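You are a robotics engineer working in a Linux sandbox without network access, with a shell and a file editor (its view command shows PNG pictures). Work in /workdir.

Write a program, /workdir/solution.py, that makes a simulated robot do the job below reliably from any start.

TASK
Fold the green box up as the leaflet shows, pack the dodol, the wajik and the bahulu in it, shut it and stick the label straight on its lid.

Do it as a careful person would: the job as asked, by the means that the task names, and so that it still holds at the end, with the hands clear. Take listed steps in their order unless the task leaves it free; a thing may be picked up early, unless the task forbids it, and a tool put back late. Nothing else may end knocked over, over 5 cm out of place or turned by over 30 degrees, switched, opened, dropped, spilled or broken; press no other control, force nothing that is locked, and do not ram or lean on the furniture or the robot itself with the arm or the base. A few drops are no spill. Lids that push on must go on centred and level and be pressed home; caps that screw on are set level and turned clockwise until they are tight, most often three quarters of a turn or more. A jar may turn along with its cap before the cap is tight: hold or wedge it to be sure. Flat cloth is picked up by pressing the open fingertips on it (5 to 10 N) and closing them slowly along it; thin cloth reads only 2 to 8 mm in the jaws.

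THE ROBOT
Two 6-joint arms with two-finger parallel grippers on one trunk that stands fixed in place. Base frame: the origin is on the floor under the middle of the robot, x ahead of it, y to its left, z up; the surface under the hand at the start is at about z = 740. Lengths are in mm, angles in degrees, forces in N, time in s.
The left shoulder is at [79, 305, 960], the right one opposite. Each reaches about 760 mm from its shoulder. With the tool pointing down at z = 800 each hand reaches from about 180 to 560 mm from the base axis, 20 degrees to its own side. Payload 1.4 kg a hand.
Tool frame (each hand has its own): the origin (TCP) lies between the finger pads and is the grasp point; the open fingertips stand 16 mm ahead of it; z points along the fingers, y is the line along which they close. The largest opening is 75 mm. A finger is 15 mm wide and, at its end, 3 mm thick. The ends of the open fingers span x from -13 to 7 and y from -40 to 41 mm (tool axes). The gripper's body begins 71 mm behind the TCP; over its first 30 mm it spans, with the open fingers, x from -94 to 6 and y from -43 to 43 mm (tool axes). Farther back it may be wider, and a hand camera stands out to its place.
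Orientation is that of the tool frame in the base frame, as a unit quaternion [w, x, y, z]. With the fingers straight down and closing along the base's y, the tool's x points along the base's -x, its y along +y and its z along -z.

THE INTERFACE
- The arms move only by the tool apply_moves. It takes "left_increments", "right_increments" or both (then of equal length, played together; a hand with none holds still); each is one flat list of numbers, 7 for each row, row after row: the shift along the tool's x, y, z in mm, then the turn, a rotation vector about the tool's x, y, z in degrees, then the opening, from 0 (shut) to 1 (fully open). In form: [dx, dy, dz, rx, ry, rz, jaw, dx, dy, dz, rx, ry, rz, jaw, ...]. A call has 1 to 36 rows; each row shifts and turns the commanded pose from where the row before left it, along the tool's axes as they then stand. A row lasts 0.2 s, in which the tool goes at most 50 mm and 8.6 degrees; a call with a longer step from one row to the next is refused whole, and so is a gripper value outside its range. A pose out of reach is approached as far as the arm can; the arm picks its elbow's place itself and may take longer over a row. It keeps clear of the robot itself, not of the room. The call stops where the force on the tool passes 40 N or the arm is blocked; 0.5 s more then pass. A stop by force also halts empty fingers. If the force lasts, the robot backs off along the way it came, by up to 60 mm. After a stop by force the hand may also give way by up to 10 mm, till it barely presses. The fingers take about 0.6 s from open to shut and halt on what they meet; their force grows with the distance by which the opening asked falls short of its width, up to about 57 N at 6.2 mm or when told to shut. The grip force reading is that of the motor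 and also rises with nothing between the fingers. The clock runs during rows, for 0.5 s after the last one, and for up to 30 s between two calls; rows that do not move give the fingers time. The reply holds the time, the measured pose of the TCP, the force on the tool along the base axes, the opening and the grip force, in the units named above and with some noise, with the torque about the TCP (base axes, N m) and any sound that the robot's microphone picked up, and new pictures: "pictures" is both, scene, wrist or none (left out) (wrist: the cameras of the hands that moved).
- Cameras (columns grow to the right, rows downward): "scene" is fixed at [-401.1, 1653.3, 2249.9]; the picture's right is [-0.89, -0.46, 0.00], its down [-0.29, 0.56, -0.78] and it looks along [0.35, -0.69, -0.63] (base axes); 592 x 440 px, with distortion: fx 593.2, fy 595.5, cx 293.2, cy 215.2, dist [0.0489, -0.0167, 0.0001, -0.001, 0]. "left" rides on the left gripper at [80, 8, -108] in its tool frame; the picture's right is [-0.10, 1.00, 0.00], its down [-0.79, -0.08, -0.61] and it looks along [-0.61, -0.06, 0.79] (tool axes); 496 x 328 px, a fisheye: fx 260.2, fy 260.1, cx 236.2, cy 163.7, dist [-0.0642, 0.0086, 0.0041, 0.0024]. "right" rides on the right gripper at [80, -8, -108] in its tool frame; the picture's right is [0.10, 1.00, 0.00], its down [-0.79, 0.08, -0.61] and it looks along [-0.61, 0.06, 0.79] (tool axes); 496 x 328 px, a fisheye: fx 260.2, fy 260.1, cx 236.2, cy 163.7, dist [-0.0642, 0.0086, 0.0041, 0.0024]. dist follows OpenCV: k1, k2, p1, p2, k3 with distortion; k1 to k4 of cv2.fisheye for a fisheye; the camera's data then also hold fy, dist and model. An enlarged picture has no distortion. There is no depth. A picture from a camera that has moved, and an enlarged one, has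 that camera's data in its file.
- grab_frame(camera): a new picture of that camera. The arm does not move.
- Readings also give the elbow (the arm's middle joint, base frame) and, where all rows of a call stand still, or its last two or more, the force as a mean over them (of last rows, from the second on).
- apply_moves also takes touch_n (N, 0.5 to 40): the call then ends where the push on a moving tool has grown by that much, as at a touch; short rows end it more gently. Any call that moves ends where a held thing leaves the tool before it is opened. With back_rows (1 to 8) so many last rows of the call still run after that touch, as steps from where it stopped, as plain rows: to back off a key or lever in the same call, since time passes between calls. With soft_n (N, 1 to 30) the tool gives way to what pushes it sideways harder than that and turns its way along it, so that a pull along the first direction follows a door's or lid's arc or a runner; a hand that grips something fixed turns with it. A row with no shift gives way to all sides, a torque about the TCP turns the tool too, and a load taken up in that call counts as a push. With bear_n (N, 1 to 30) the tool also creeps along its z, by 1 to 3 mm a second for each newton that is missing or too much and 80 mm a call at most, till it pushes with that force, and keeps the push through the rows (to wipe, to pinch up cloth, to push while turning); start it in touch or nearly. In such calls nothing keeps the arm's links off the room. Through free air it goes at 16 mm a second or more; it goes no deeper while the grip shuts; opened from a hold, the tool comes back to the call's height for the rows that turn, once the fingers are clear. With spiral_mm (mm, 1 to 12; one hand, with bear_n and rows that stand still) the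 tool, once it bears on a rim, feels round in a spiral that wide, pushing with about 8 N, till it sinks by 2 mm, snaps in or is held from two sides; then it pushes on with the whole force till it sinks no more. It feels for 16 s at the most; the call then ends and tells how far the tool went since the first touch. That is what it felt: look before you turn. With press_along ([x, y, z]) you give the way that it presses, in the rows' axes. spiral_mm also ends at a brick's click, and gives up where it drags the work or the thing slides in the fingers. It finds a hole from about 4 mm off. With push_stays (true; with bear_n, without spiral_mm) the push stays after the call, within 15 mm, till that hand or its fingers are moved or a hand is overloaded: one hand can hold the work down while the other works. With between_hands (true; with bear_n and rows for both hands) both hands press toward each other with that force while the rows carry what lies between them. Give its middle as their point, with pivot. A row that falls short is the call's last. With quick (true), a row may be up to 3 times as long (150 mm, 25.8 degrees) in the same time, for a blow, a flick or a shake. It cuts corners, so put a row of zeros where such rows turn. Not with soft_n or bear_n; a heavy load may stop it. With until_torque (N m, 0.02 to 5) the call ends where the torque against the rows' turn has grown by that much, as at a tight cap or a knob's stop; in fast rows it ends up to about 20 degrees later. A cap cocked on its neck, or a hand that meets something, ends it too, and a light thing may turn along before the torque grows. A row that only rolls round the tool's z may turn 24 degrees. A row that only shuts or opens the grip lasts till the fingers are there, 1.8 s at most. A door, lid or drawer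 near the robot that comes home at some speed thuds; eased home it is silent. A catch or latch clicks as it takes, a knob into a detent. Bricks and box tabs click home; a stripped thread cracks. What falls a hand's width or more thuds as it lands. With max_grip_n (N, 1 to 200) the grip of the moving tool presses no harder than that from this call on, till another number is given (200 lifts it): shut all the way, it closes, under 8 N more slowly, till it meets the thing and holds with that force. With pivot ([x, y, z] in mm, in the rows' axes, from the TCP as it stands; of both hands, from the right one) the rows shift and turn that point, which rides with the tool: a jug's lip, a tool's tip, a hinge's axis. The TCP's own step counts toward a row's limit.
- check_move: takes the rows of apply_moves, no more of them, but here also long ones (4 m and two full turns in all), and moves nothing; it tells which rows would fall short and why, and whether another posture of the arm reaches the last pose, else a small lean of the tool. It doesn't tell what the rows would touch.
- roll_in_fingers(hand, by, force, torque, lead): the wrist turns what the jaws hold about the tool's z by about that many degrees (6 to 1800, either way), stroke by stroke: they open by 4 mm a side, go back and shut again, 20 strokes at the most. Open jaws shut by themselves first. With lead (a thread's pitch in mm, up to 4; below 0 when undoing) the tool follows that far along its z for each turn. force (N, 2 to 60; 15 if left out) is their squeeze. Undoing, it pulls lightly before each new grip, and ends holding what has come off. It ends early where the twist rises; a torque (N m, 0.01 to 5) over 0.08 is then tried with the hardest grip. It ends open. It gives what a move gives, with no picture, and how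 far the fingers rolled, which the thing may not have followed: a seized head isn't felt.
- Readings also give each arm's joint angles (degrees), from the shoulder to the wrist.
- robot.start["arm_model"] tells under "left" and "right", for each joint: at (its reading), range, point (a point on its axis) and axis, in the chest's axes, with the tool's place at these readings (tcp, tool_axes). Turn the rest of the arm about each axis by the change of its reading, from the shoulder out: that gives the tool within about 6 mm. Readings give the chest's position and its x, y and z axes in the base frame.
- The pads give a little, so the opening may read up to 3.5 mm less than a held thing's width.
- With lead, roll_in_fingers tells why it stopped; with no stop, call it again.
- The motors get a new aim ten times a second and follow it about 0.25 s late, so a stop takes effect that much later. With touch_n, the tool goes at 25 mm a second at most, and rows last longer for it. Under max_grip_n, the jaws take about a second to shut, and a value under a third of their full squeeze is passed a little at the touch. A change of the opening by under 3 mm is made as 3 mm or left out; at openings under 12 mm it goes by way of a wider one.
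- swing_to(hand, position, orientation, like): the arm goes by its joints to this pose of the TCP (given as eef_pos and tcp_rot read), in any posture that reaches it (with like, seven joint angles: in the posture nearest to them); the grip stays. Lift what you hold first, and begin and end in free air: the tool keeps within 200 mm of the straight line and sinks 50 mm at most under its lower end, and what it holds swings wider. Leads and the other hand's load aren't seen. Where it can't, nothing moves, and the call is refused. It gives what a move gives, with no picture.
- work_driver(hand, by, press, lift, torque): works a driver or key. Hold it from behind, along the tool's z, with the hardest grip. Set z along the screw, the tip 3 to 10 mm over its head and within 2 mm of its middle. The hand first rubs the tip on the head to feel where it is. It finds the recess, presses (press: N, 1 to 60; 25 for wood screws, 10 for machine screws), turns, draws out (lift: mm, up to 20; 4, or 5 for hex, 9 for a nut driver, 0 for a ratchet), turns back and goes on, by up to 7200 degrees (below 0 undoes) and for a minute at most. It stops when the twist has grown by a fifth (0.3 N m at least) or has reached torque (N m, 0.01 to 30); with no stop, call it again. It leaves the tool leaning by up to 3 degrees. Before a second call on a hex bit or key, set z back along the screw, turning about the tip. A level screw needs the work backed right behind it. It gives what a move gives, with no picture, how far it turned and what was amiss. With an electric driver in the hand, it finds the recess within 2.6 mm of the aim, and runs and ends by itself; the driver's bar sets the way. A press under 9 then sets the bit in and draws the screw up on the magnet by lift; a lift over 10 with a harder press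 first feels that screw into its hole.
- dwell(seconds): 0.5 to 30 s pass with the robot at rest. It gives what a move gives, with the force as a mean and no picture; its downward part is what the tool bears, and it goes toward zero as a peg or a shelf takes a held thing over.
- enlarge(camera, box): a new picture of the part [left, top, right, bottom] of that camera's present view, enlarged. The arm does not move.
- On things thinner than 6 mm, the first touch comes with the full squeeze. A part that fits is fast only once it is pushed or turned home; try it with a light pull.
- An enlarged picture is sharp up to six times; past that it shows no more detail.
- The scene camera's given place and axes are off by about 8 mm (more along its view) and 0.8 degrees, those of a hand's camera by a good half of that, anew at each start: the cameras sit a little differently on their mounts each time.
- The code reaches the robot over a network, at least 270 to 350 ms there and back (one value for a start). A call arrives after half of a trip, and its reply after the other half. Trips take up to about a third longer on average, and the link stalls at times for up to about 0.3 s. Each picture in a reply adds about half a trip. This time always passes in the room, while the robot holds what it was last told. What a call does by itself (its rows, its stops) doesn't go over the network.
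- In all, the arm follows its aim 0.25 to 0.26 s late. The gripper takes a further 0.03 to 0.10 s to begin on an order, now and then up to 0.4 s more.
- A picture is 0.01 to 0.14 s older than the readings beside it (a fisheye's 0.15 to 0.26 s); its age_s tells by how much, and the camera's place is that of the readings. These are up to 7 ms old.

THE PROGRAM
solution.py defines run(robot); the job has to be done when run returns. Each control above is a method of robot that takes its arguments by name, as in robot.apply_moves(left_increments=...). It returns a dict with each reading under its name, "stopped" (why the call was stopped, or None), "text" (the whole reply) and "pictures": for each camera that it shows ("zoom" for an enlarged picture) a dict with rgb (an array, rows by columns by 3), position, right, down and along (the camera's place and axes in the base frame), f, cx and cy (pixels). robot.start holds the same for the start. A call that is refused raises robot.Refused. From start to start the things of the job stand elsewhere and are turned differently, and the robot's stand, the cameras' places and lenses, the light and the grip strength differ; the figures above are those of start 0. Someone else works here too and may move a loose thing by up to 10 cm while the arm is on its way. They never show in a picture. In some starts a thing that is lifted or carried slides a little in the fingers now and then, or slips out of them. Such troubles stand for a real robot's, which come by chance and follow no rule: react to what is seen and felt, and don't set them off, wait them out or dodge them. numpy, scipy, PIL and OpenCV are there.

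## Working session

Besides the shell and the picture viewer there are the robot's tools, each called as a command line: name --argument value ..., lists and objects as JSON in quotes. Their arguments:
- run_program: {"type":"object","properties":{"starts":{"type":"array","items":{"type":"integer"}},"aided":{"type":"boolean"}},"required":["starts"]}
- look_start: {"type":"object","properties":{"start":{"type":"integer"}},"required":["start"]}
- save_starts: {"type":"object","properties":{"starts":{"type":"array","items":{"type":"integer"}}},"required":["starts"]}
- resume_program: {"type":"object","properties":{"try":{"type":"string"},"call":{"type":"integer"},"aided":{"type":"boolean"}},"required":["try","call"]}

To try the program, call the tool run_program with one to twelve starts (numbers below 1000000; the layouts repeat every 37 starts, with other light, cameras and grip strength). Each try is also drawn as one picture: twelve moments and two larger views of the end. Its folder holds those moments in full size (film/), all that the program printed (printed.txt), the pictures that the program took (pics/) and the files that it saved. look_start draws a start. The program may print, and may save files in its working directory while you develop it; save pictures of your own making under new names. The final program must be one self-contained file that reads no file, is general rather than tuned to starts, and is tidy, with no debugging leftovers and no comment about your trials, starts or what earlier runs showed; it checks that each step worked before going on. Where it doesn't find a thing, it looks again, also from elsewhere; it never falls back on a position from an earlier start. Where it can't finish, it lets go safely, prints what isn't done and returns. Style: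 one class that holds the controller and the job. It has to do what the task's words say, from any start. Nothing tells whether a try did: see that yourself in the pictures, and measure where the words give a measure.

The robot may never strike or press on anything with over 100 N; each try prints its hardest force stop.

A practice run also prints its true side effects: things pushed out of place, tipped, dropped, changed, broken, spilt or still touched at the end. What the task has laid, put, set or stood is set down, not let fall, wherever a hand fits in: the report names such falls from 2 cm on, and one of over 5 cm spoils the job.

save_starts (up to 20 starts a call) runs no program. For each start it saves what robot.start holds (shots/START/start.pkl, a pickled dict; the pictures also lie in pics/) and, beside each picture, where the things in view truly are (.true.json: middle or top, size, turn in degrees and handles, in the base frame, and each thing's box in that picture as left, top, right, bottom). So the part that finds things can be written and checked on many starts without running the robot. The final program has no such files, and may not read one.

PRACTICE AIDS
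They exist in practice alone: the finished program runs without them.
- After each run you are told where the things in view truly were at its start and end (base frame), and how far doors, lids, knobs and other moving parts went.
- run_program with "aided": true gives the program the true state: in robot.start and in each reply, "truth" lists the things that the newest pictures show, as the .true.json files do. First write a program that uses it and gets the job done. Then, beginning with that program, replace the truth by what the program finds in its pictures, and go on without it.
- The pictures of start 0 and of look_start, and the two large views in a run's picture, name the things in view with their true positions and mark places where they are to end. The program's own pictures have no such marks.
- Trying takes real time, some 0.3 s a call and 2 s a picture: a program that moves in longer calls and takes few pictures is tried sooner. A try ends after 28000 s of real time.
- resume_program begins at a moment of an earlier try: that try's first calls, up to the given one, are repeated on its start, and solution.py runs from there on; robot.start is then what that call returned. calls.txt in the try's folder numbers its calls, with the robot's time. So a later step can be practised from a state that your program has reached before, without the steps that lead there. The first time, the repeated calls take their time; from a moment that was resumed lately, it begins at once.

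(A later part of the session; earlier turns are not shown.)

```bash
cd /workdir && grep -H "INSPECT" runs/028_*/out.txt runs/037*/out.txt | sed 's/runs\///; s/out.txt: *INSPECT//; s/np.float64//g' | cut -c1-170; for f in runs/028_*/out.txt; do echo $f $(grep -c "look" $f) $(grep -c NONE $f); done | tr '\n' ' '; cat sim/tr.py | head -50; sed -n 8,19p sim/sim.py | cut -c1-250; sed -n 56,79p sim/sim.py | cut -c1-330
```

```text
028_start0/ True {'left inner': (51, 38)}
028_start13/ True {'right back ear': (10, -14)}
028_start13/ True {'left inner': (8, 24)}
028_start13/ True {'left back ear': (75, 89), 'left outer': (52, 89)}
028_start15/ True {'back': (83, 73)}
028_start2/ True {'right front ear': (93, 72)}
028_start2/ True {'right front ear': (72, 57)}
028_start2/ True {'left inner': (-7, 41)}
028_start2/ True {'left front ear': (68, 84)}
028_start21/ True {'left front ear': (62, 79)}
028_start24/ True {'lid': (0, 56), 'tuck': (22, 2)}
028_start24/ True {'tuck': (-7, -30)}
028_start24/ True {'back': (96, 86), 'lid': (56, 44)}
028_start3/ True {'right back ear': (-2, -23)}
028_start3/ True {'left back ear': (-5, -23)}
028_start3/ True {'tuck': (8, -7)}
028_start5/ True {'left inner': (55, 41)}
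028_start7/ True {'left back ear': (19, 1)}
028_start7/ True {'left front ear': (-2, 18)}
028_start7/ True {'left outer': (50, 70)}
028_start9/ True {'right front ear': (-1, -48)}
028_start9/ True {'right front ear': (-48, -26)}
028_start9/ True {'right back ear': (68, 88)}
037_start13/ True {'right inner': (52, 41)}
037_start13/ True {'lid': (82, 8), 'tuck': (75, 102), 'left inner': (97, 94)}
runs/028_start0/out.txt 69 1 runs/028_start13/out.txt 63 1 runs/028_start15/out.txt 72 1 runs/028_start2/out.txt 71 4 runs/028_start21/out.txt 66 1 runs/028_start24/out.txt 107 2 runs/028_start3/out.txt 74 0 runs/028_start5/out.txt 81 0 runs/028_start7/out.txt 77 0 runs/028_start9/out.txt 75 1 """Harness for single-step trials: from tr import *; p, r = fresh(start, angles, place)"""
import sys, os, time, pickle, traceback
os.environ['OPENBLAS_NUM_THREADS'] = '1'; sys.path.insert(0, '/workdir/sim'); import sim
from sim import *
d = '/workdir/sim/out/run_start9_' + os.environ.get('TAG', 't'); os.makedirs(d, exist_ok=True); os.chdir(d); open('prog.py', 'w').write(open('/workdir/solution.py').read()); sys.path.insert(0, d)
import prog
pre2 = dict(front=82); pre3 = dict(pre2, tuck=22); pre4 = dict(pre3, back=63, tuck=21); pre5 = dict(pre4, back=85); pre6 = dict(pre5, front_ear=70, back_ear=70)
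pre6b = dict(pre6, inner=38, top=8); pre7 = dict(pre6, outer=90, top=90, inner=90, front=88, back=88, front_ear=90, back_ear=90); pre8 = dict(pre7, wing=86); pre9 = dict(pre8, tuck=88)
def fresh(n, angles, place, seed=0, clear=True):
    state, r, calls = pickle.load(open(f'/workdir/sim/out/run_start{n}/ck0.pkl', 'rb')); p = prog.Dev(r)
    p.__dict__.update({a: b for a, b in state.items() if a not in ('robot', 'panels', 'edges', 'hand', 'fingers', 'radii', 'rim')}); p.robot.n = calls; p.random = np.random.default_rng(seed)
    r.film = True; r.log = prog.OUT; [vars(a).setdefault('adrift', False) for a in p.arms.values()]
    for name, v in angles.items():
        name = name.replace('_', ' ')
        for m in [name] if name in p.angles else ['left ' + name, 'right ' + name]: p.angles[m] = v; i = r.cn.index(m); r.d.qpos[r.ca[i]] = np.radians(v); r.rest[i] = v; p.unsure[m] = 3.
    for h in HANDS: p.park(h)
    def setb(body, P): a = r.m.jnt_qposadr[r.m.body(body).jntadr[0]]; r.d.qpos[a:a + 3] = P[:3, 3] / 1e3; r.d.qpos[a + 3:a + 7] = Rotation.from_matrix(P[:3, :3]).as_quat()[[3, 0, 1, 2]]
    r.setb = setb if False else None
    P = planar(*place, 740.05); setb('floor', inv(p.offset) @ P)
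    if clear:
        for i, k in enumerate(prog.SWEETS): setb(k, planar(300 + 100 * i, 800, 0, 749.1)); p.note(k, None)
    r.d.qvel[:] = 0; mj.mj_forward(r.m, r.d); r.idle(1); p.box_places.append(np.array(place, float)); p.touched = True; p.adjust(); p.wait(.5); p.inspect('left', {})
    return p, r
def do(p, step, move=False):
    job = p.arrange(step, p.box)
    if not job: return None
    b0 = prog.true_place(p); ok = 'ok'
    try: job.step.run(job)
    except prog.Snag as e: ok = str(e)[:30]; p.recover(e)
    p.wait(.5); return job, ok, prog.true_place(p) - b0
def keep(r): pickle.dump(r.frames, open('frames.pkl', 'wb'))
def resume(n, k, tag=''):
    state, r, calls = pickle.load(open(f'/workdir/sim/out/run_start{n}{tag}/ck{k}.pkl', 'rb')); p = prog.Dev(r)
    p.__dict__.update({a: b for a, b in state.items() if a not in ('robot', 'panels', 'edges', 'hand', 'fingers', 'radii', 'rim')}); p.robot.n = calls; r.film = True; r.log = prog.OUT
    return p, r
def show(views, name='/workdir/v/f.png', cols=3):
    ims = [np.uint8(v.rgb * (0.6 + 0.4 * v.free[..., None])) for v in views if v is not None]
    while len(ims) % cols: ims.append(ims[0] * 0)
    cv2.imwrite(name, np.vstack([np.hstack(ims[i:i + cols]) for i in range(0, len(ims), cols)])[..., ::-1])
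def cube(lo, hi): return np.array([(x, y, z) for x in (lo[0], hi[0]) for y in (lo[1], hi[1]) for z in (lo[2], hi[2])], float)
def prism(o, z0, z1): return np.array([(*p, z) for p in o for z in (z0, z1)], float)
TN = lambda n: 'green box ' + {'front': 'front wall', 'back': 'back wall', 'tuck': 'tuck flap'}.get(n, n.replace('inner', 'inner wall').replace('outer', 'outer wall').replace('top', 'wall top').replace('wing', 'lid wing'))
exec(open('/workdir/sim/par.py').read())
class Refused(Exception): pass
class Robot:
    Refused = Refused
    def __init__(s, start):
        n = start % 37; s.rng = R = np.random.default_rng(start)
        s.st0 = st = pickle.load(open(f'/workdir/shots/{n}/start.pkl', 'rb')); s.P = P = Packer(SimpleNamespace(start=st))
        T = {t['name']: t for f in glob.glob(f'/workdir/shots/{n}/pics/*.true.json') for t in json.load(open(f))['things']}
        s.meshes, s.polys, s.warned = [], [], {}
        G = (38, 98, 62)
        def panel(name):
            p = P.panels[name]; o = p.outline; x = f'<body name="{name}">' if p.parent else f'<body name="floor" {PQ(planar(*T["green box"]["centre"][:2], T["green box"]["yaw"]))}><freejoint/>'
            if p.parent:
                x += f'<joint name="{name}" pos="{S(p.hinge / 1e3)}" axis="{S(p.axis)}" range="{-2 if name == "lid" else LIMITS[0]} {178 if name == "tuck" else LIMITS[1]}" damping=".002" armature="2e-5" stiffness=".1" solreflimit=".004 1"/>'
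            if name == 'front': parts = [cube((-97, -117.3, 0), (-11, -54.1, 3)), cube((11, -117.3, 0), (97, -54.1, 3)), cube((-11, -107, 0), (11, -54.1, 3))]
            elif name == 'floor': parts = [cube((-89, -54.1, 0), (89, 54.1, 3))] + [cube((min(u * a, u * b), c, 0), (max(u * a, u * b), e, 3)) for u in (1, -1) for a, b, c, e in ((94, 98.3, -54.1, 54.1), (89, 94, -54.1, -39.5), (89, 94, -17, 17), (89, 94, 39.5, 54.1))]
            elif 'inner' in name: parts = [prism(np.clip(o, -INNER_END, INNER_END), 0, 3)] + [cube((min(INNER_END * p.way[0], 232 * p.way[0]), y, 0), (max(INNER_END * p.way[0], 232 * p.way[0]), y + 20, 3)) for y in (-38.5, 18.5)]
            else: parts = [prism(o, 0, 3)]
            x += ''.join(geom(name, name, V, G, MU_CARD, ct=(4, 7)) for V in parts)
            if name == 'floor':
                for sx in (1, -1):
                    for sy in (1, -1): s.polys.append((name, np.c_[np.array(SLOT[:4]) * (sx, sy), [3.05] * 4], Z, np.array((110, 112, 115.))))
            if 'inner' in name:
                for sy in (1, -1): s.polys += [(name, np.array([(x_ * p.way[0], y * sy, z) for x_, y in ((INNER_END, 18.5), (232, 18.5), (232, 38.5), (INNER_END, 38.5))]), Z * np.sign(z - 1), np.array(G, float)) for z in (0, 3)]
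            return x + ''.join(panel(k) for k, v in P.panels.items() if v.parent == name) + '</body>'
        X_ += panel('floor')
        for i, (k, rgb, m) in enumerate((('dodol', (70, 42, 28), .08), ('wajik', (205, 165, 60), .07), ('bahulu', (150, 35, 45), .02))):
            t = T.get(k, dict(centre=[300 + 110 * i, 480], yaw=40 * i))
            X_ += f'<body name="{k}" {PQ(planar(*t["centre"][:2], t["yaw"], 749.1))}><freejoint/>' + geom(k, k, cube((-23, -42.5, -9), (23, 42.5, 9)), rgb, .6, m, (4, 7)) + '</body>'
            s.polys.append((k, cube((-17, -19, 9.1), (17, 19, 9.1))[[0, 2, 6, 4]], Z, np.array((215, 212, 200.))))
        X_ += f'<body name="label" gravcomp="1" {PQ(L)}><freejoint/><inertial pos="0 0 0" mass=".002" diaginertia="1e-5 1e-5 1e-5"/>' + geom('label', 'label', cube((-30, -40, 0.1), (30, 40, .7)), (225, 220, 205), .8, .002, (0, 0)) + '</body>'
        eq += ''
        for h in HANDS: eq += f'<connect name="{h} tab" body1="{h} inner" body2="floor" anchor="0 0 0" active="false" solref=".005 1"/>'
```

```bash
cd /workdir; wc -l src/*.py ex/dev.py ex/x2.py ex/res.py; cat src/50_pack.py
```

```text
   157 src/00_head.py
   119 src/01_const.py
   254 src/10_arm.py
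   168 src/15_room.py
   429 src/20_vision.py
   171 src/25_things.py
   288 src/30_plan.py
   471 src/40_fold.py
   412 src/50_pack.py
    61 src/60_work.py
     4 src/99_run.py
    60 ex/dev.py
    81 ex/x2.py
    15 ex/res.py
  2690 total

    # ---------------------------------------------------------------- packing

    @staticmethod
    def sweet_grips():
        """The poses of a hand on a sweet, and their costs."""
        lean, offset = choices(GRIP_LEANS, GRIP_OFFSETS)
        return placed(spin(Z, 90) @ spin(Y, 180 + lean), np.c_[0 * lean, offset, 3 + 0 * lean],
                      np.c_[6.3 * np.sign(lean), 0 * lean, 0 * lean]), abs(lean) / 4 + abs(offset) / 3

    def sweet_step(self, title, name, places, costs, jaws, grips=None):
        """A hand comes down to a sweet at one of some places (box frame), changes its opening and goes up again."""
        poses, grip_costs = self.sweet_grips()
        k, grip = choices(range(len(places)), range(len(poses)) if grips is None else grips)
        goals = places[k] @ poses[grip]
        lifts = ((0, -36, 92), (0, -4, 72), (0, -2, 24)) if title == "put" else ((0, 0, 55), (0, 0, 24))
        ways = [to(shift(lift) @ goals, step=20) for lift in lifts]
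        step = self.step(f"{title} the {name}", self.put, costs[k] + grip_costs[grip], (name, *self.packed),
                         above=[dict(ways[0], jaw=jaws[0])], near=ways[1:], down=[to(goals, step=8)],
                         jaw=[to(jaw=jaws[1], rows=2)], up=[dict(way) for way in ways[::-1]])
        step.grips, step.name, step.places, step.down = grip, name, places[k], goals
        return step

    def takes(self, name, grips=None, askew=False):
        """The jobs that take a sweet off the table, the best first. Askew, the fingers turn it as they close."""
        yaw, roll = choices((0, 16, -16, 32, -32), (0, 9, -9)) if askew else np.zeros((2, 1))
        turns = pose(spin(Z, yaw) @ spin(Y, roll), np.outer(abs(roll) / 2.6, Z))
        places = inv(self.box) @ self.things[name][1] @ np.vstack([turns, pose(spin(Z, 180)) @ turns])
        step = self.sweet_step("take", name, places, np.tile(abs(yaw) / 2 + abs(roll), 2), (OPEN if askew else 68, SWEET[0]), grips)
        return sorted((job for h in HANDS for job in self.variants(step, h, self.box, 0, 60)), key=lambda job: job.cost)

    def take(self, job):
        """Takes a sweet with a light grip, after a last look at it from above."""
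        h, name = job.hand, job.step.name
        planned = self.things[name][1]
        self.approach(job)
        view = self.shoot(h)
        seen = view.found.get(name)
        if seen is None and self.sweet_at(view, name, carry(planned, np.outer((-34, -27, 27, 34), Y) + SWEET * Z)).sum() > 1:
            seen = planned
        if seen is None or norm(seen[:3, 3] - planned[:3, 3]) > 20:
            raise Snag(f"the {name} is not where it was")
        turn = wrap(2 * (heading(seen) - heading(planned))) / 2
        job.place = planar(*seen[:2, 3], heading(planned) + turn) @ inv(planned) @ self.box
        for phase in ("near", "down"):
            self.play(job, phase)
            self.settle(h)
        self.arms[h].load = 40
        self.play(job, "jaw", max_grip_n=SWEET_GRIP)
        self.await_jaws(h)
        self.note(name, None)
        self.check_grip(h, name)
        self.play(job, "up")
        self.check_grip(h, name)

    def nudge_step(self, name, side, end):
        """Shut fingers push a sweet's long side, in the middle or at one end, to where it is easier to take."""
        place, shoulder = self.things[name][1], self.arms["left"].points[0]
        shares = np.array([0, 0.25, 0.5, 0.75, 1])
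        moves = swing(-17 * end * Y, Z, 60 * side * end * shares) if end else shift(np.outer(shares, -70 * side * X))
        start, after = (carry(inv(place @ move), shoulder)[:2] for move in moves[[0, -1]])
        turns, tilts = uprights((20, 36, 50, 58))
        turns = spin(Z, np.degrees(np.arctan2(start[1], start[0]))) @ turns
        balls, radii = carry(pose(turns, 8 * Z), self.fingers[:, :3]), self.fingers[:, 3]
        out = SWEET[0] / 2 + np.where(balls[..., 2] - radii < SWEET[2], radii - side * balls[..., 0], 0).max(1).clip(max=13)
        goals = inv(self.box) @ place @ pose(turns, carry(moves, np.c_[side * out, 29 * end + 0 * out, 8 + 0 * out]))
        clear = shift((inv(self.box) @ place)[:3, 0] * side * 7) @ goals[0]
        costs = tilts / 12 + out / 8 + max(norm(after) - 560, 260 - norm(after), 0) / 2 + abs(unit(after)[0]) * (8 if norm(after) < 625 else -12)
        step = self.step("push the " + name, self.nudge, costs, (name,), above=[to(shift(0, 0, 40) @ clear, jaw=0)], near=[to(clear, step=12)],
                         push=[to(goal, step=9) for goal in goals], leave=[to(shift(0, 0, 50) @ goals[-1])])
        step.name, step.aim = name, place @ moves[-1]
        return step if norm(after) < max(norm(start), 610) else None

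    def free_sweet(self, name):
        """Pushes a sweet that can't be taken as it lies, or moves the box away from it."""
        steps = [self.nudge_step(name, side, end) for side in (1, -1) for end in (1, 0, -1)]
        jobs = [self.arrange(step, self.box) for step in steps if step]
        if any(jobs):
            return self.nudge(min(filter(None, jobs), key=lambda job: job.step.costs[job.hand][job.index]))
        self.obstacles[name] = block(self.things[name][1], np.array([170, 170, 200]))
        self.advance([(0, self.spread_step(0))], move=True)

    def nudge(self, job):
        self.approach(job)
        self.play(job, "near", max_grip_n=200)
        self.settle(job.hand)
        self.play(job, "push")
        self.note(job.step.name, job.step.aim)
        self.play(job, "leave")

    def check_grip(self, h, name):
        if not SWEET[0] - 8 < self.width(h) < SWEET[0] + 5:
            self.arms[h].load = 0
            raise Snag(f"the {name} is not in the fingers")

    def sweet_at(self, view, name, points):
        """Whether a view shows a sweet's wrapper at each of some points."""
        return sample(np.float32(self.wrappers(view)[name]), project(view.camera, carry(inv(self.eye(view)), points)), 0) > 0.5

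    def slipped(self, job, view):
        """How far the sweet has slid along itself in the fingers, from where its nearer end is seen."""
        h, step = job.hand, job.step
        sweet = self.where(h) @ inv(step.down[job.index]) @ step.places[job.index]
        way = np.sign(carry(inv(sweet), self.eye(view)[:3, 3])[1])
        offs = np.arange(-18.0, 19)
        height = SWEET[2] * (abs(carry(inv(sweet), self.eye(view)[:3, 3])[1]) < SWEET[1] / 2)
        seen = self.sweet_at(view, step.name, carry(sweet, np.outer(way * (SWEET[1] / 2 + offs), Y) + height * Z))
        return sweet[:3, 1] * way * (offs[seen].max() + 0.5 if seen.any() else 0)

    def put(self, job):
        """Sets down the sweet that a hand carries."""
        h, a = job.hand, self.arms[job.hand]
        self.begin(job)
        self.check_grip(h, job.step.name)
        job.place = shift(-self.slipped(job, self.shoot(h)) * (1, 1, 0)) @ job.place
        self.play(job, "near")
        self.settle(h)
        self.check_grip(h, job.step.name)
        self.play(job, "down")
        self.move({h: to(force=-1.5 * Z, rows=2)})
        self.note(job.step.name, job.place @ job.step.places[job.index] @ shift(0, 0, -job.step.places[job.index, 2, 3]))
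        a.load = 0
        self.play(job, "jaw")
        self.play(job, "up")

    def put_step(self, name, places, costs, takes=None):
        """The step that sets a sweet down at one of some places: with any grip, or with those by which it can be taken."""
        grips = takes and sorted({job.step.grips[job.index] for job in takes})
        step = self.sweet_step("put", name, np.vstack([places, places @ pose(spin(Z, 180))]), np.tile(costs, 2), (SWEET[0], SWEET[0] + 9), grips)
        for h in HANDS if takes else ():
            step.gaps[h][~np.isin(step.grips, [job.step.grips[job.index] for job in takes if job.hand == h])] = -1
        return step

    def free_spots(self, grips):
        """Poses (box frame) on the free table at which the left hand can take a sweet with one of some grips, and their costs."""
        x, y, yaw = choices(np.arange(self.table_edge + 80, 540, 40), range(100, 520, 40), range(0, 360, 24))
        places = planar(x, y, yaw)
        blocks = [*self.obstacles.values(), *self.box_slabs().values(), block(self.box, np.array([200, 110, 3]))]
        room = np.min([box_distance(carry(inv(frame), places[:, :3, 3] + 30 * Z), low - 200 * Z, high) for frame, low, high in blocks], 0)
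        q, spare = self.motor_angles("left", places[:, None] @ self.sweet_grips()[0][grips])
        k = np.flatnonzero((room > 55) & (spare.max(1) > 8))
        k = k[self.room(self.body("left", q[k, spare[k].argmax(1)], OPEN)) > 8]
        costs = self.random.uniform(0, 8, len(k)) - np.minimum(room[k], 130) / 4 - np.minimum(spare[k].max(1), 20) / 2
        best = np.argsort(costs)[:24]
        return inv(self.box) @ places[k[best]], costs[best]

    def shift_sweet(self, take, put, grips):
        """Takes a sweet and sets it down. If that fails with it still held, sets it down on the table."""
        try:
            self.take(take)
            put.step.run(put)
        except Snag as snag:
            if self.arms[take.hand].load:
                with suppress(Snag):
                    self.check_grip(take.hand, take.step.name)
            self.recover(snag)
            self.inspect(take.hand, {})
            for step in (put.step, self.put_step(take.step.name, *self.free_spots(grips), [take])) * 2:
                step.gaps[take.hand][step.grips != take.step.grips[take.index]], step.gaps[OTHER[take.hand]][:] = -1, -1
                job = self.arms[take.hand].load and self.arrange(step, self.box)
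                with suppress(Snag):
                    job and self.put(job)

    def spread_step(self, x):
        """Shut fingers go down between the sweets and open, to make room for one more."""
        y, flip, lean = choices((4, -4, -12), (1, -1), (0, 14, -14, 24, -24, 32, -32))
        goals = placed(spin(Z, 90 * flip) @ spin(Y, 180 + lean), np.c_[x + 0 * y, y, 8 + 0 * y],
                       np.c_[6.3 * np.sign(lean) - 4, 0 * y, 0 * y])
        return self.step("make room", self.play_all, abs(lean) / 4 + abs(y - 4), tuple(SWEETS), above=[to(shift(0, -24, 80) @ goals, jaw=OPEN)],
                         near=[to(jaw=0, rows=3), to(shift(0, -4, 60) @ goals), to(shift(0, 0, 22) @ goals, step=25)], down=[to(goals, step=8)],
                         spread=[to(jaw=jaw, rows=2) for jaw in (20, 32, 44, 56)] 
                         + [to(jaw=40, rows=2), to(shift(0, -4, 60) @ goals), to(shift(0, -24, 80) @ goals)])

    def play_all(self, job):
        self.begin(job)
        for phase in list(job.step.phases)[1:]:
            self.play(job, phase, max_grip_n=200)
            if phase == "near":
                self.settle(job.hand)

    def pack(self, name):
        """One try at bringing a sweet into the box, or a step toward it. Tells whether it was there already."""
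        if name in self.packed:
            return True
        if self.packed:
            self.view_inside()
        xs = np.arange(-34.0, 35)
        ends = [carry(spot, np.outer((-42, 0, 42), Y))[:, 0] for other, spot in self.packed.items() if other != name]
        room = np.min([abs(xs[:, None] - end).min(1) - SWEET[0] / 2 for end in ends] or [99 - xs], 0)
        x, room = xs[room.argmax()], room.max()
        if 6 < room < 30 and self.failures.get("make room", 0) < 3:
            self.advance([(0, self.spread_step(x))])
            return
        self.seek(name)
        if name in self.packed:
            return
        slot = planar(x, 2, 0, 2 * HALF_CARD + SWEET[2] * (room < 26))[None]
        step = self.put_step(name, slot, np.zeros(1))
        grips = np.unique(step.grips[step.gaps["left"] >= min(step.gaps["left"].max(), 1)])
        takes = self.takes(name, grips)
        step = takes and self.put_step(name, slot, np.zeros(1), takes)
        put = step and self.arrange(step, self.box)
        if takes and not put:
            return self.advance([(0, step)], move=True)
        if not put:
            takes = self.takes(name) or self.takes(name, askew=True)
            put = takes and self.arrange(self.put_step(name, *self.free_spots(grips), takes[:12]), self.box)
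        if not put:
            return self.free_sweet(name)
        take = next(job for job in takes if job.hand == put.hand and job.step.grips[job.index] == put.step.grips[put.index])
        self.shift_sweet(take, put, grips)
        self.seek(name)

    # ---------------------------------------------------------------- shutting

    def squeeze_step(self, name, handle, yaw, peak):
        """One finger sweeps a flap of the upright lid round and squeezes it toward the lid, which the other finger backs.

        The other hand steadies the lid by another of its flaps.
        """
        panel, rest, lid = self.panels[name], self.angles[name], self.folded()["lid"]
        spots, leans = ((0, 24, -24, 48, -48), (0, 14, -14, 28, -28)) if name == "tuck" else ((178 * panel.axis[1],), (40, 30, 48, 55, 20))
        spot, flip, lean = choices(spots, (1, -1), leans)
        x, costs = panel.axis * flip[:, None], abs(lean - leans[0]) / 5
        lean = lean * np.where(x[:, 1] > 0.5, -1, 1)
        turns = spin(panel.axis, -yaw) @ aimed(-panel.way * cos(lean[:, None]) + x * sin(lean[:, None]), x)
        after = self.set_by(rest, peak, FLAP_TIME)

        def at(a, share=1.0, clear=0, back=0, radius=44, **more):
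            frame, wide = self.folded({name: a})[name], max(a, 90)
            jaw = radius * max(sin(wide) / cos(yaw), sin(wide + yaw)) + 3 + (peak - wide) / 10
            tip = np.c_[-6.3 * np.sign(lean), np.sign(turns[:, 2, 1]) * (jaw / 2 + 2.7 * max(cos(a), 0)), 0 * flip]
            point = carry(frame, (panel.hinge + radius * panel.way + panel.axis * spot[:, None]) * (1, 1, 0) - clear * Z)
            force = frame[:3, 2] * (1, a < 100, 1) * share * self.moment(name, a if share == 1 else peak) / radius
            return to(placed(lid[:3, :3] @ turns, point, tip) @ shift(0, 0, -back), jaw=jaw, at=tip, force=force, angles={name: a}, **more)

        angles = [a for a in (15, 30, 45, 60, 75, 90, 105, 120, 134) if rest + 6 < a < peak - 6]
        step = self.step(
            f"bend {name} at {yaw} by {handle}", self.push, costs, (name, "lid"), True,
            above=[at(rest, 0, 15, 65)], over=[at(rest, 0, 15)] + [at(a, rows=1 + (a > 100)) for a in (rest, *angles, peak)],
            leave=[at(136, 0.7, radius=34, rows=3), at(112, 0.3, radius=36, rows=3), at(after, 0, radius=38, rows=2),
                   at(after - 6, 0, 8, radius=38), at(after - 6, 0, 8, 60)])
        step.holds, step.after, step.disturbs = dict(over=FLAP_TIME), {name: after}, ["lid", handle]
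        spots, depth = ((10, -10, 35, -35, 58, -58), 38) if handle == "tuck" else ((160 * self.panels[handle].axis[1],), 20)
        ways, _, costs = self.pinch_ways(handle, spots, (0, 14, -14, 28, -28, 42, -42, 55, -55), self.angles[handle], depth, True)
        step.holders, step.hold = self.step("hold", None, costs, (handle,), above=ways[:1], on=[dict(ways[1], angles={name: 125})]), 1.0
        return step

    def shut_step(self, tilt):
        """The front finger pushes the tuck down, both squeeze it to the lid, swing the lid over and steer the tuck in."""
        spot, flip, lean = choices((0, 24, -24, 48, -48), (1, -1), (0, 14, -14, 28, -28))
        x, costs = X * flip[:, None], abs(lean) / 4 + abs(spot) / 8 + abs(tilt) / 3
        upright = aimed(-Z * cos(lean[:, None]) + x * sin(lean[:, None]), x)
        start, rest = self.angles["lid"], self.angles["tuck"]

        def at(lid, tuck, point, finger, jaw, force, **more):
            tip = np.c_[-6.3 * np.sign(lean), finger * np.sign(upright[:, 1, 1]) * jaw / 2, 0 * lean]
            return to(placed(turn(lid) @ upright, point + X * spot[:, None], tip), jaw=jaw, at=tip, force=force,
                      angles={"lid": lid, "tuck": tuck}, **more)

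        def turn(lid):
            return spin(X, tilt + np.interp(lid, (46, 67, 70), (0, 13, 0)))

        def on_tuck(tuck, up=0):
            lid = max(start, np.interp(tuck - rest, (0, 18), (0, 14)))
            frames = self.folded({"lid": lid, "tuck": tuck})
            point = carry(frames["tuck"], (self.panels["tuck"].hinge + 44 * Y) * Y)
            way = unit(carry(frames["lid"], self.panels["lid"].hinge) - point)
            return at(lid, tuck, point + up * Z, -1, OPEN, way * self.moment("tuck", tuck) / 44)

        def on_lid(lid, tuck=None, clear=0, up=0, press=0.6, **more):
            frames, across = self.folded({"lid": lid, "tuck": tuck or 90}), turn(lid) @ Y
            corner, normal = carry(frames["lid"], self.panels["tuck"].hinge * Y + HALF_CARD * Y), frames["tuck"][:3, 2]
            rear = corner - np.interp(lid, (14, 44, 70, 90), (36, 42, 42, 22)) * frames["lid"][:3, 1]
            jaw = min((rear - corner) @ normal / (across @ normal), OPEN) if tuck else OPEN
            return at(lid, tuck or 90, rear + across * clear + Z * up, 1, jaw, frames["lid"][:3, 2] * press, **more)

        first = max(start, 14)
        step = self.step(
            "shut the lid", self.shut, costs, ("lid", "tuck"), above=[on_tuck(rest, 55)], near=[on_tuck(rest, 12)],
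            over=[on_tuck(tuck) for tuck in np.linspace(rest, max(rest, 130 - first), 4)],
            tuck=[on_lid(min(first, 46), tuck - max(first - 30, 0), 2, rows=3) for tuck in (126, 140, 152)],
            down=[on_lid(lid, max(178 - lid, 150), 2, rows=2) for lid in (25, 36, 46, 53, 60, 67) if lid > min(first, 46)],
            home=[on_lid(70, 110, rows=2), on_lid(72, rows=3), on_lid(82, rows=2), on_lid(90, press=3, rows=2), on_lid(90, press=14, rows=3), to(rows=2)],
            leave=[on_lid(90, press=0, rows=2), on_lid(90, None, 0, 60, 0)])
        step.after, step.disturbs, step.mishaps = {"lid": 90}, ["tuck"], [{"lid": angle} for angle in (15, 30, 46, 60, 76)]
        return step

    def shut(self, job):
        self.begin(job)
        for phase in ("near", "over", "tuck", "down", "home", "leave"):
            self.play(job, phase, max_grip_n=200)
            if phase in ("near", "tuck"):
                self.settle(job.hand)

    def press_step(self, title, points, force):
        """Shut fingertips press straight down on some points, one after the other."""
        turns, tilts = uprights()
        ways = []
        for point in points:
            ways += [to(pose(turns, point + 9 * Z), force=0 * Z, rows=2), to(pose(turns, point), force=-2 * Z),
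                     to(force=-force * Z, rows=2), to(rows=2), to(pose(turns, point + 9 * Z), force=0 * Z, rows=2)]
        return self.step(title, self.play_all, tilts / 3, tuple(self.panels), above=[to(pose(turns, points[0] + 70 * Z), jaw=OPEN)],
                         near=[to(jaw=0, rows=3), to(pose(turns, points[0] + 15 * Z))], press=ways,
                         leave=[to(pose(turns, points[-1] + 70 * Z))])

    def shut_lid(self):
        """One try at shutting the lid, at a place where it can then be labelled. Tells whether it was shut already."""
        a = self.angles
        if a["lid"] > 86:
            return True
        steps = []
        if a["lid"] < 20:
            steps = [(abs(yaw) / 10, self.squeeze_step(side + " wing", "tuck", yaw, 151))
                     for side in HANDS if a[side + " wing"] < 81 for yaw in (0, 18, -18)]
            steps = steps or [(abs(yaw) / 10, self.squeeze_step("tuck", side + " wing", yaw, 153))
                              for side in HANDS if a["tuck"] < 70 for yaw in (0, 15, -15)]
        if a["lid"] > 64 and not self.failures.get("press the lid home"):
            steps = [(0, self.press_step("press the lid home", [LID - 40 * Y + x * X for x in (0, 55, -55)], 15))]
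            steps[0][1].after = {"lid": 90}
        if not steps:
            steps, lay = [(0, self.shut_step(tilt)) for tilt in (0, -5)], self.lay_step(self.peels())
            for _, step in steps:
                step.needs = [lay]
            self.failures.pop("press the lid home", 0)
        self.advance(steps)

    # ---------------------------------------------------------------- labelling

    @staticmethod
    def label_grips(places):
        """Poses of a hand that holds the end of a label at some places; their slopes, and which finger is below."""
        k, slope, flip = choices(range(len(places)), (45, 35, 55, 65), (1, -1))
        turns = aimed(Y * cos(slope[:, None]) - Z * sin(slope[:, None]), X * flip[:, None])
        return places[k], pose(turns, -LABEL_GRIP * Y), slope, flip

    def peel_step(self):
        """A hand pinches the end of the label that stands out from the feeder, and draws the label off."""
        places, grips, slopes, flips = self.label_grips((inv(self.box) @ self.things["label"][1])[None])
        step = self.step("peel the label", self.peel, abs(slopes - 40) / 2, ("label", "feeder"),
                         above=[to(places @ grips @ shift(0, 0, -60), jaw=44)], near=[to(places @ grips @ shift(0, 0, -25))],
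                         on=[to(places @ grips)], pinch=[to(jaw=22, rows=2), to(places @ grips @ shift(0, 0, -1), jaw=0, rows=4)],
                         off=[to(places @ shift(0, -back, up) @ grips, step=6) for back, up in ((6, 8), (18, 30), (30, 85))])
        step.flips = flips
        return step

    def peels(self):
        step = self.peel_step()
        return sorted((job for h in HANDS for job in self.variants(step, h, self.box, 0, 8)), key=lambda job: job.cost)

    def peel(self, job):
        h = job.hand
        self.approach(job)
        for phase in ("near", "on"):
            self.play(job, phase)
            self.settle(h)
        self.play(job, "pinch", max_grip_n=200)
        self.play(job, "off")

    def lay_step(self, peels, middle=LID):
        """The label's free end is set on the lid and the rest lowered after it; the other hand holds it while the fingers leave."""
        places, grips, slopes, flips = self.label_grips(planar(*middle[:2], np.array([0, 180]), middle[2]))
        free = LABEL[1] / 2 + LABEL_GRIP

        def at(angle, up=0, back=0, jaw=0, **more):
            lifts = np.c_[0 * slopes, LABEL_DRAG + free * (1 - cos(angle)) - back + jaw / 2 * sin(slopes),
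                          free * sin(angle) + up + (3 + jaw / 2) * cos(slopes)]
            return to(places @ shift(lifts) @ grips, jaw=jaw, **more)

        step = self.step("lay the label", self.lay, abs(slopes - 45) / 2, tuple(self.panels), True,
                         above=[at(slopes, 40, angles={"lid": 90, "tuck": 90})], near=[at(slopes, 12)],
                         down=[at(slopes * share, step=6) for share in (1, 0.75, 0.5, 0.25, 0)] + [to(force=-2 * Z, rows=2)],
                         leave=[at(0 * slopes, 1, 0, 20, force=0 * Z, rows=3), at(0 * slopes, 3, 34, 20, step=5), at(0 * slopes, 60, 50, 20)])
        step.spots, step.hold = [middle + (x, y, 0) for x in (0, 16, -16) for y in (-32, -22, 22, 32)], 7.0
        step.held_from = -4
        for h in HANDS:
            step.gaps[h][~np.isin(flips, [job.step.flips[job.index] for job in peels if job.hand == h])] = -1
        step.flips = flips
        return step

    def lay(self, job):
        self.begin(job)
        self.play(job, "near")
        self.settle(job.hand)
        self.play(job, "down")
        with suppress(Snag):
            self.hold(job)
        self.play(job, "leave")
        self.end(job)

    def label_on_lid(self, middle=LID):
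        """The label's pose in the box frame, if it is seen lying on the lid."""
        view = self.view_of("right", self.box @ shift(middle), np.r_[LABEL * 1.5, 0], (190, 260))
        if view and self.look("right", view):
            place = self.spot_label(view, carry(self.box, middle), 45, True)
            return None if place is None else inv(self.box) @ place
        return None

    def stick_label(self, middle=LID):
        """One try at taking the label to the lid and rubbing it on. Tells whether it is there."""
        self.seek_label()
        peels = self.peels()
        lay = self.arrange(self.lay_step(peels, middle), self.box)
        if not lay:
            raise Snag("the label can't be brought to the lid")
        self.peel(next(job for job in peels if job.hand == lay.hand and job.step.flips[job.index] == lay.step.flips[lay.index]))
        self.lay(lay)
        place = self.label_on_lid(middle)
        if place is not None:
            spots = carry(place, [(x, y, 0) for x, y in ((0, 0), (-19, 29), (19, 29), (19, 0), (19, -29), (-19, -29), (-19, 0))])
            self.advance([(0, self.press_step("press the label on", spots, 7))])
        return place is not None
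```

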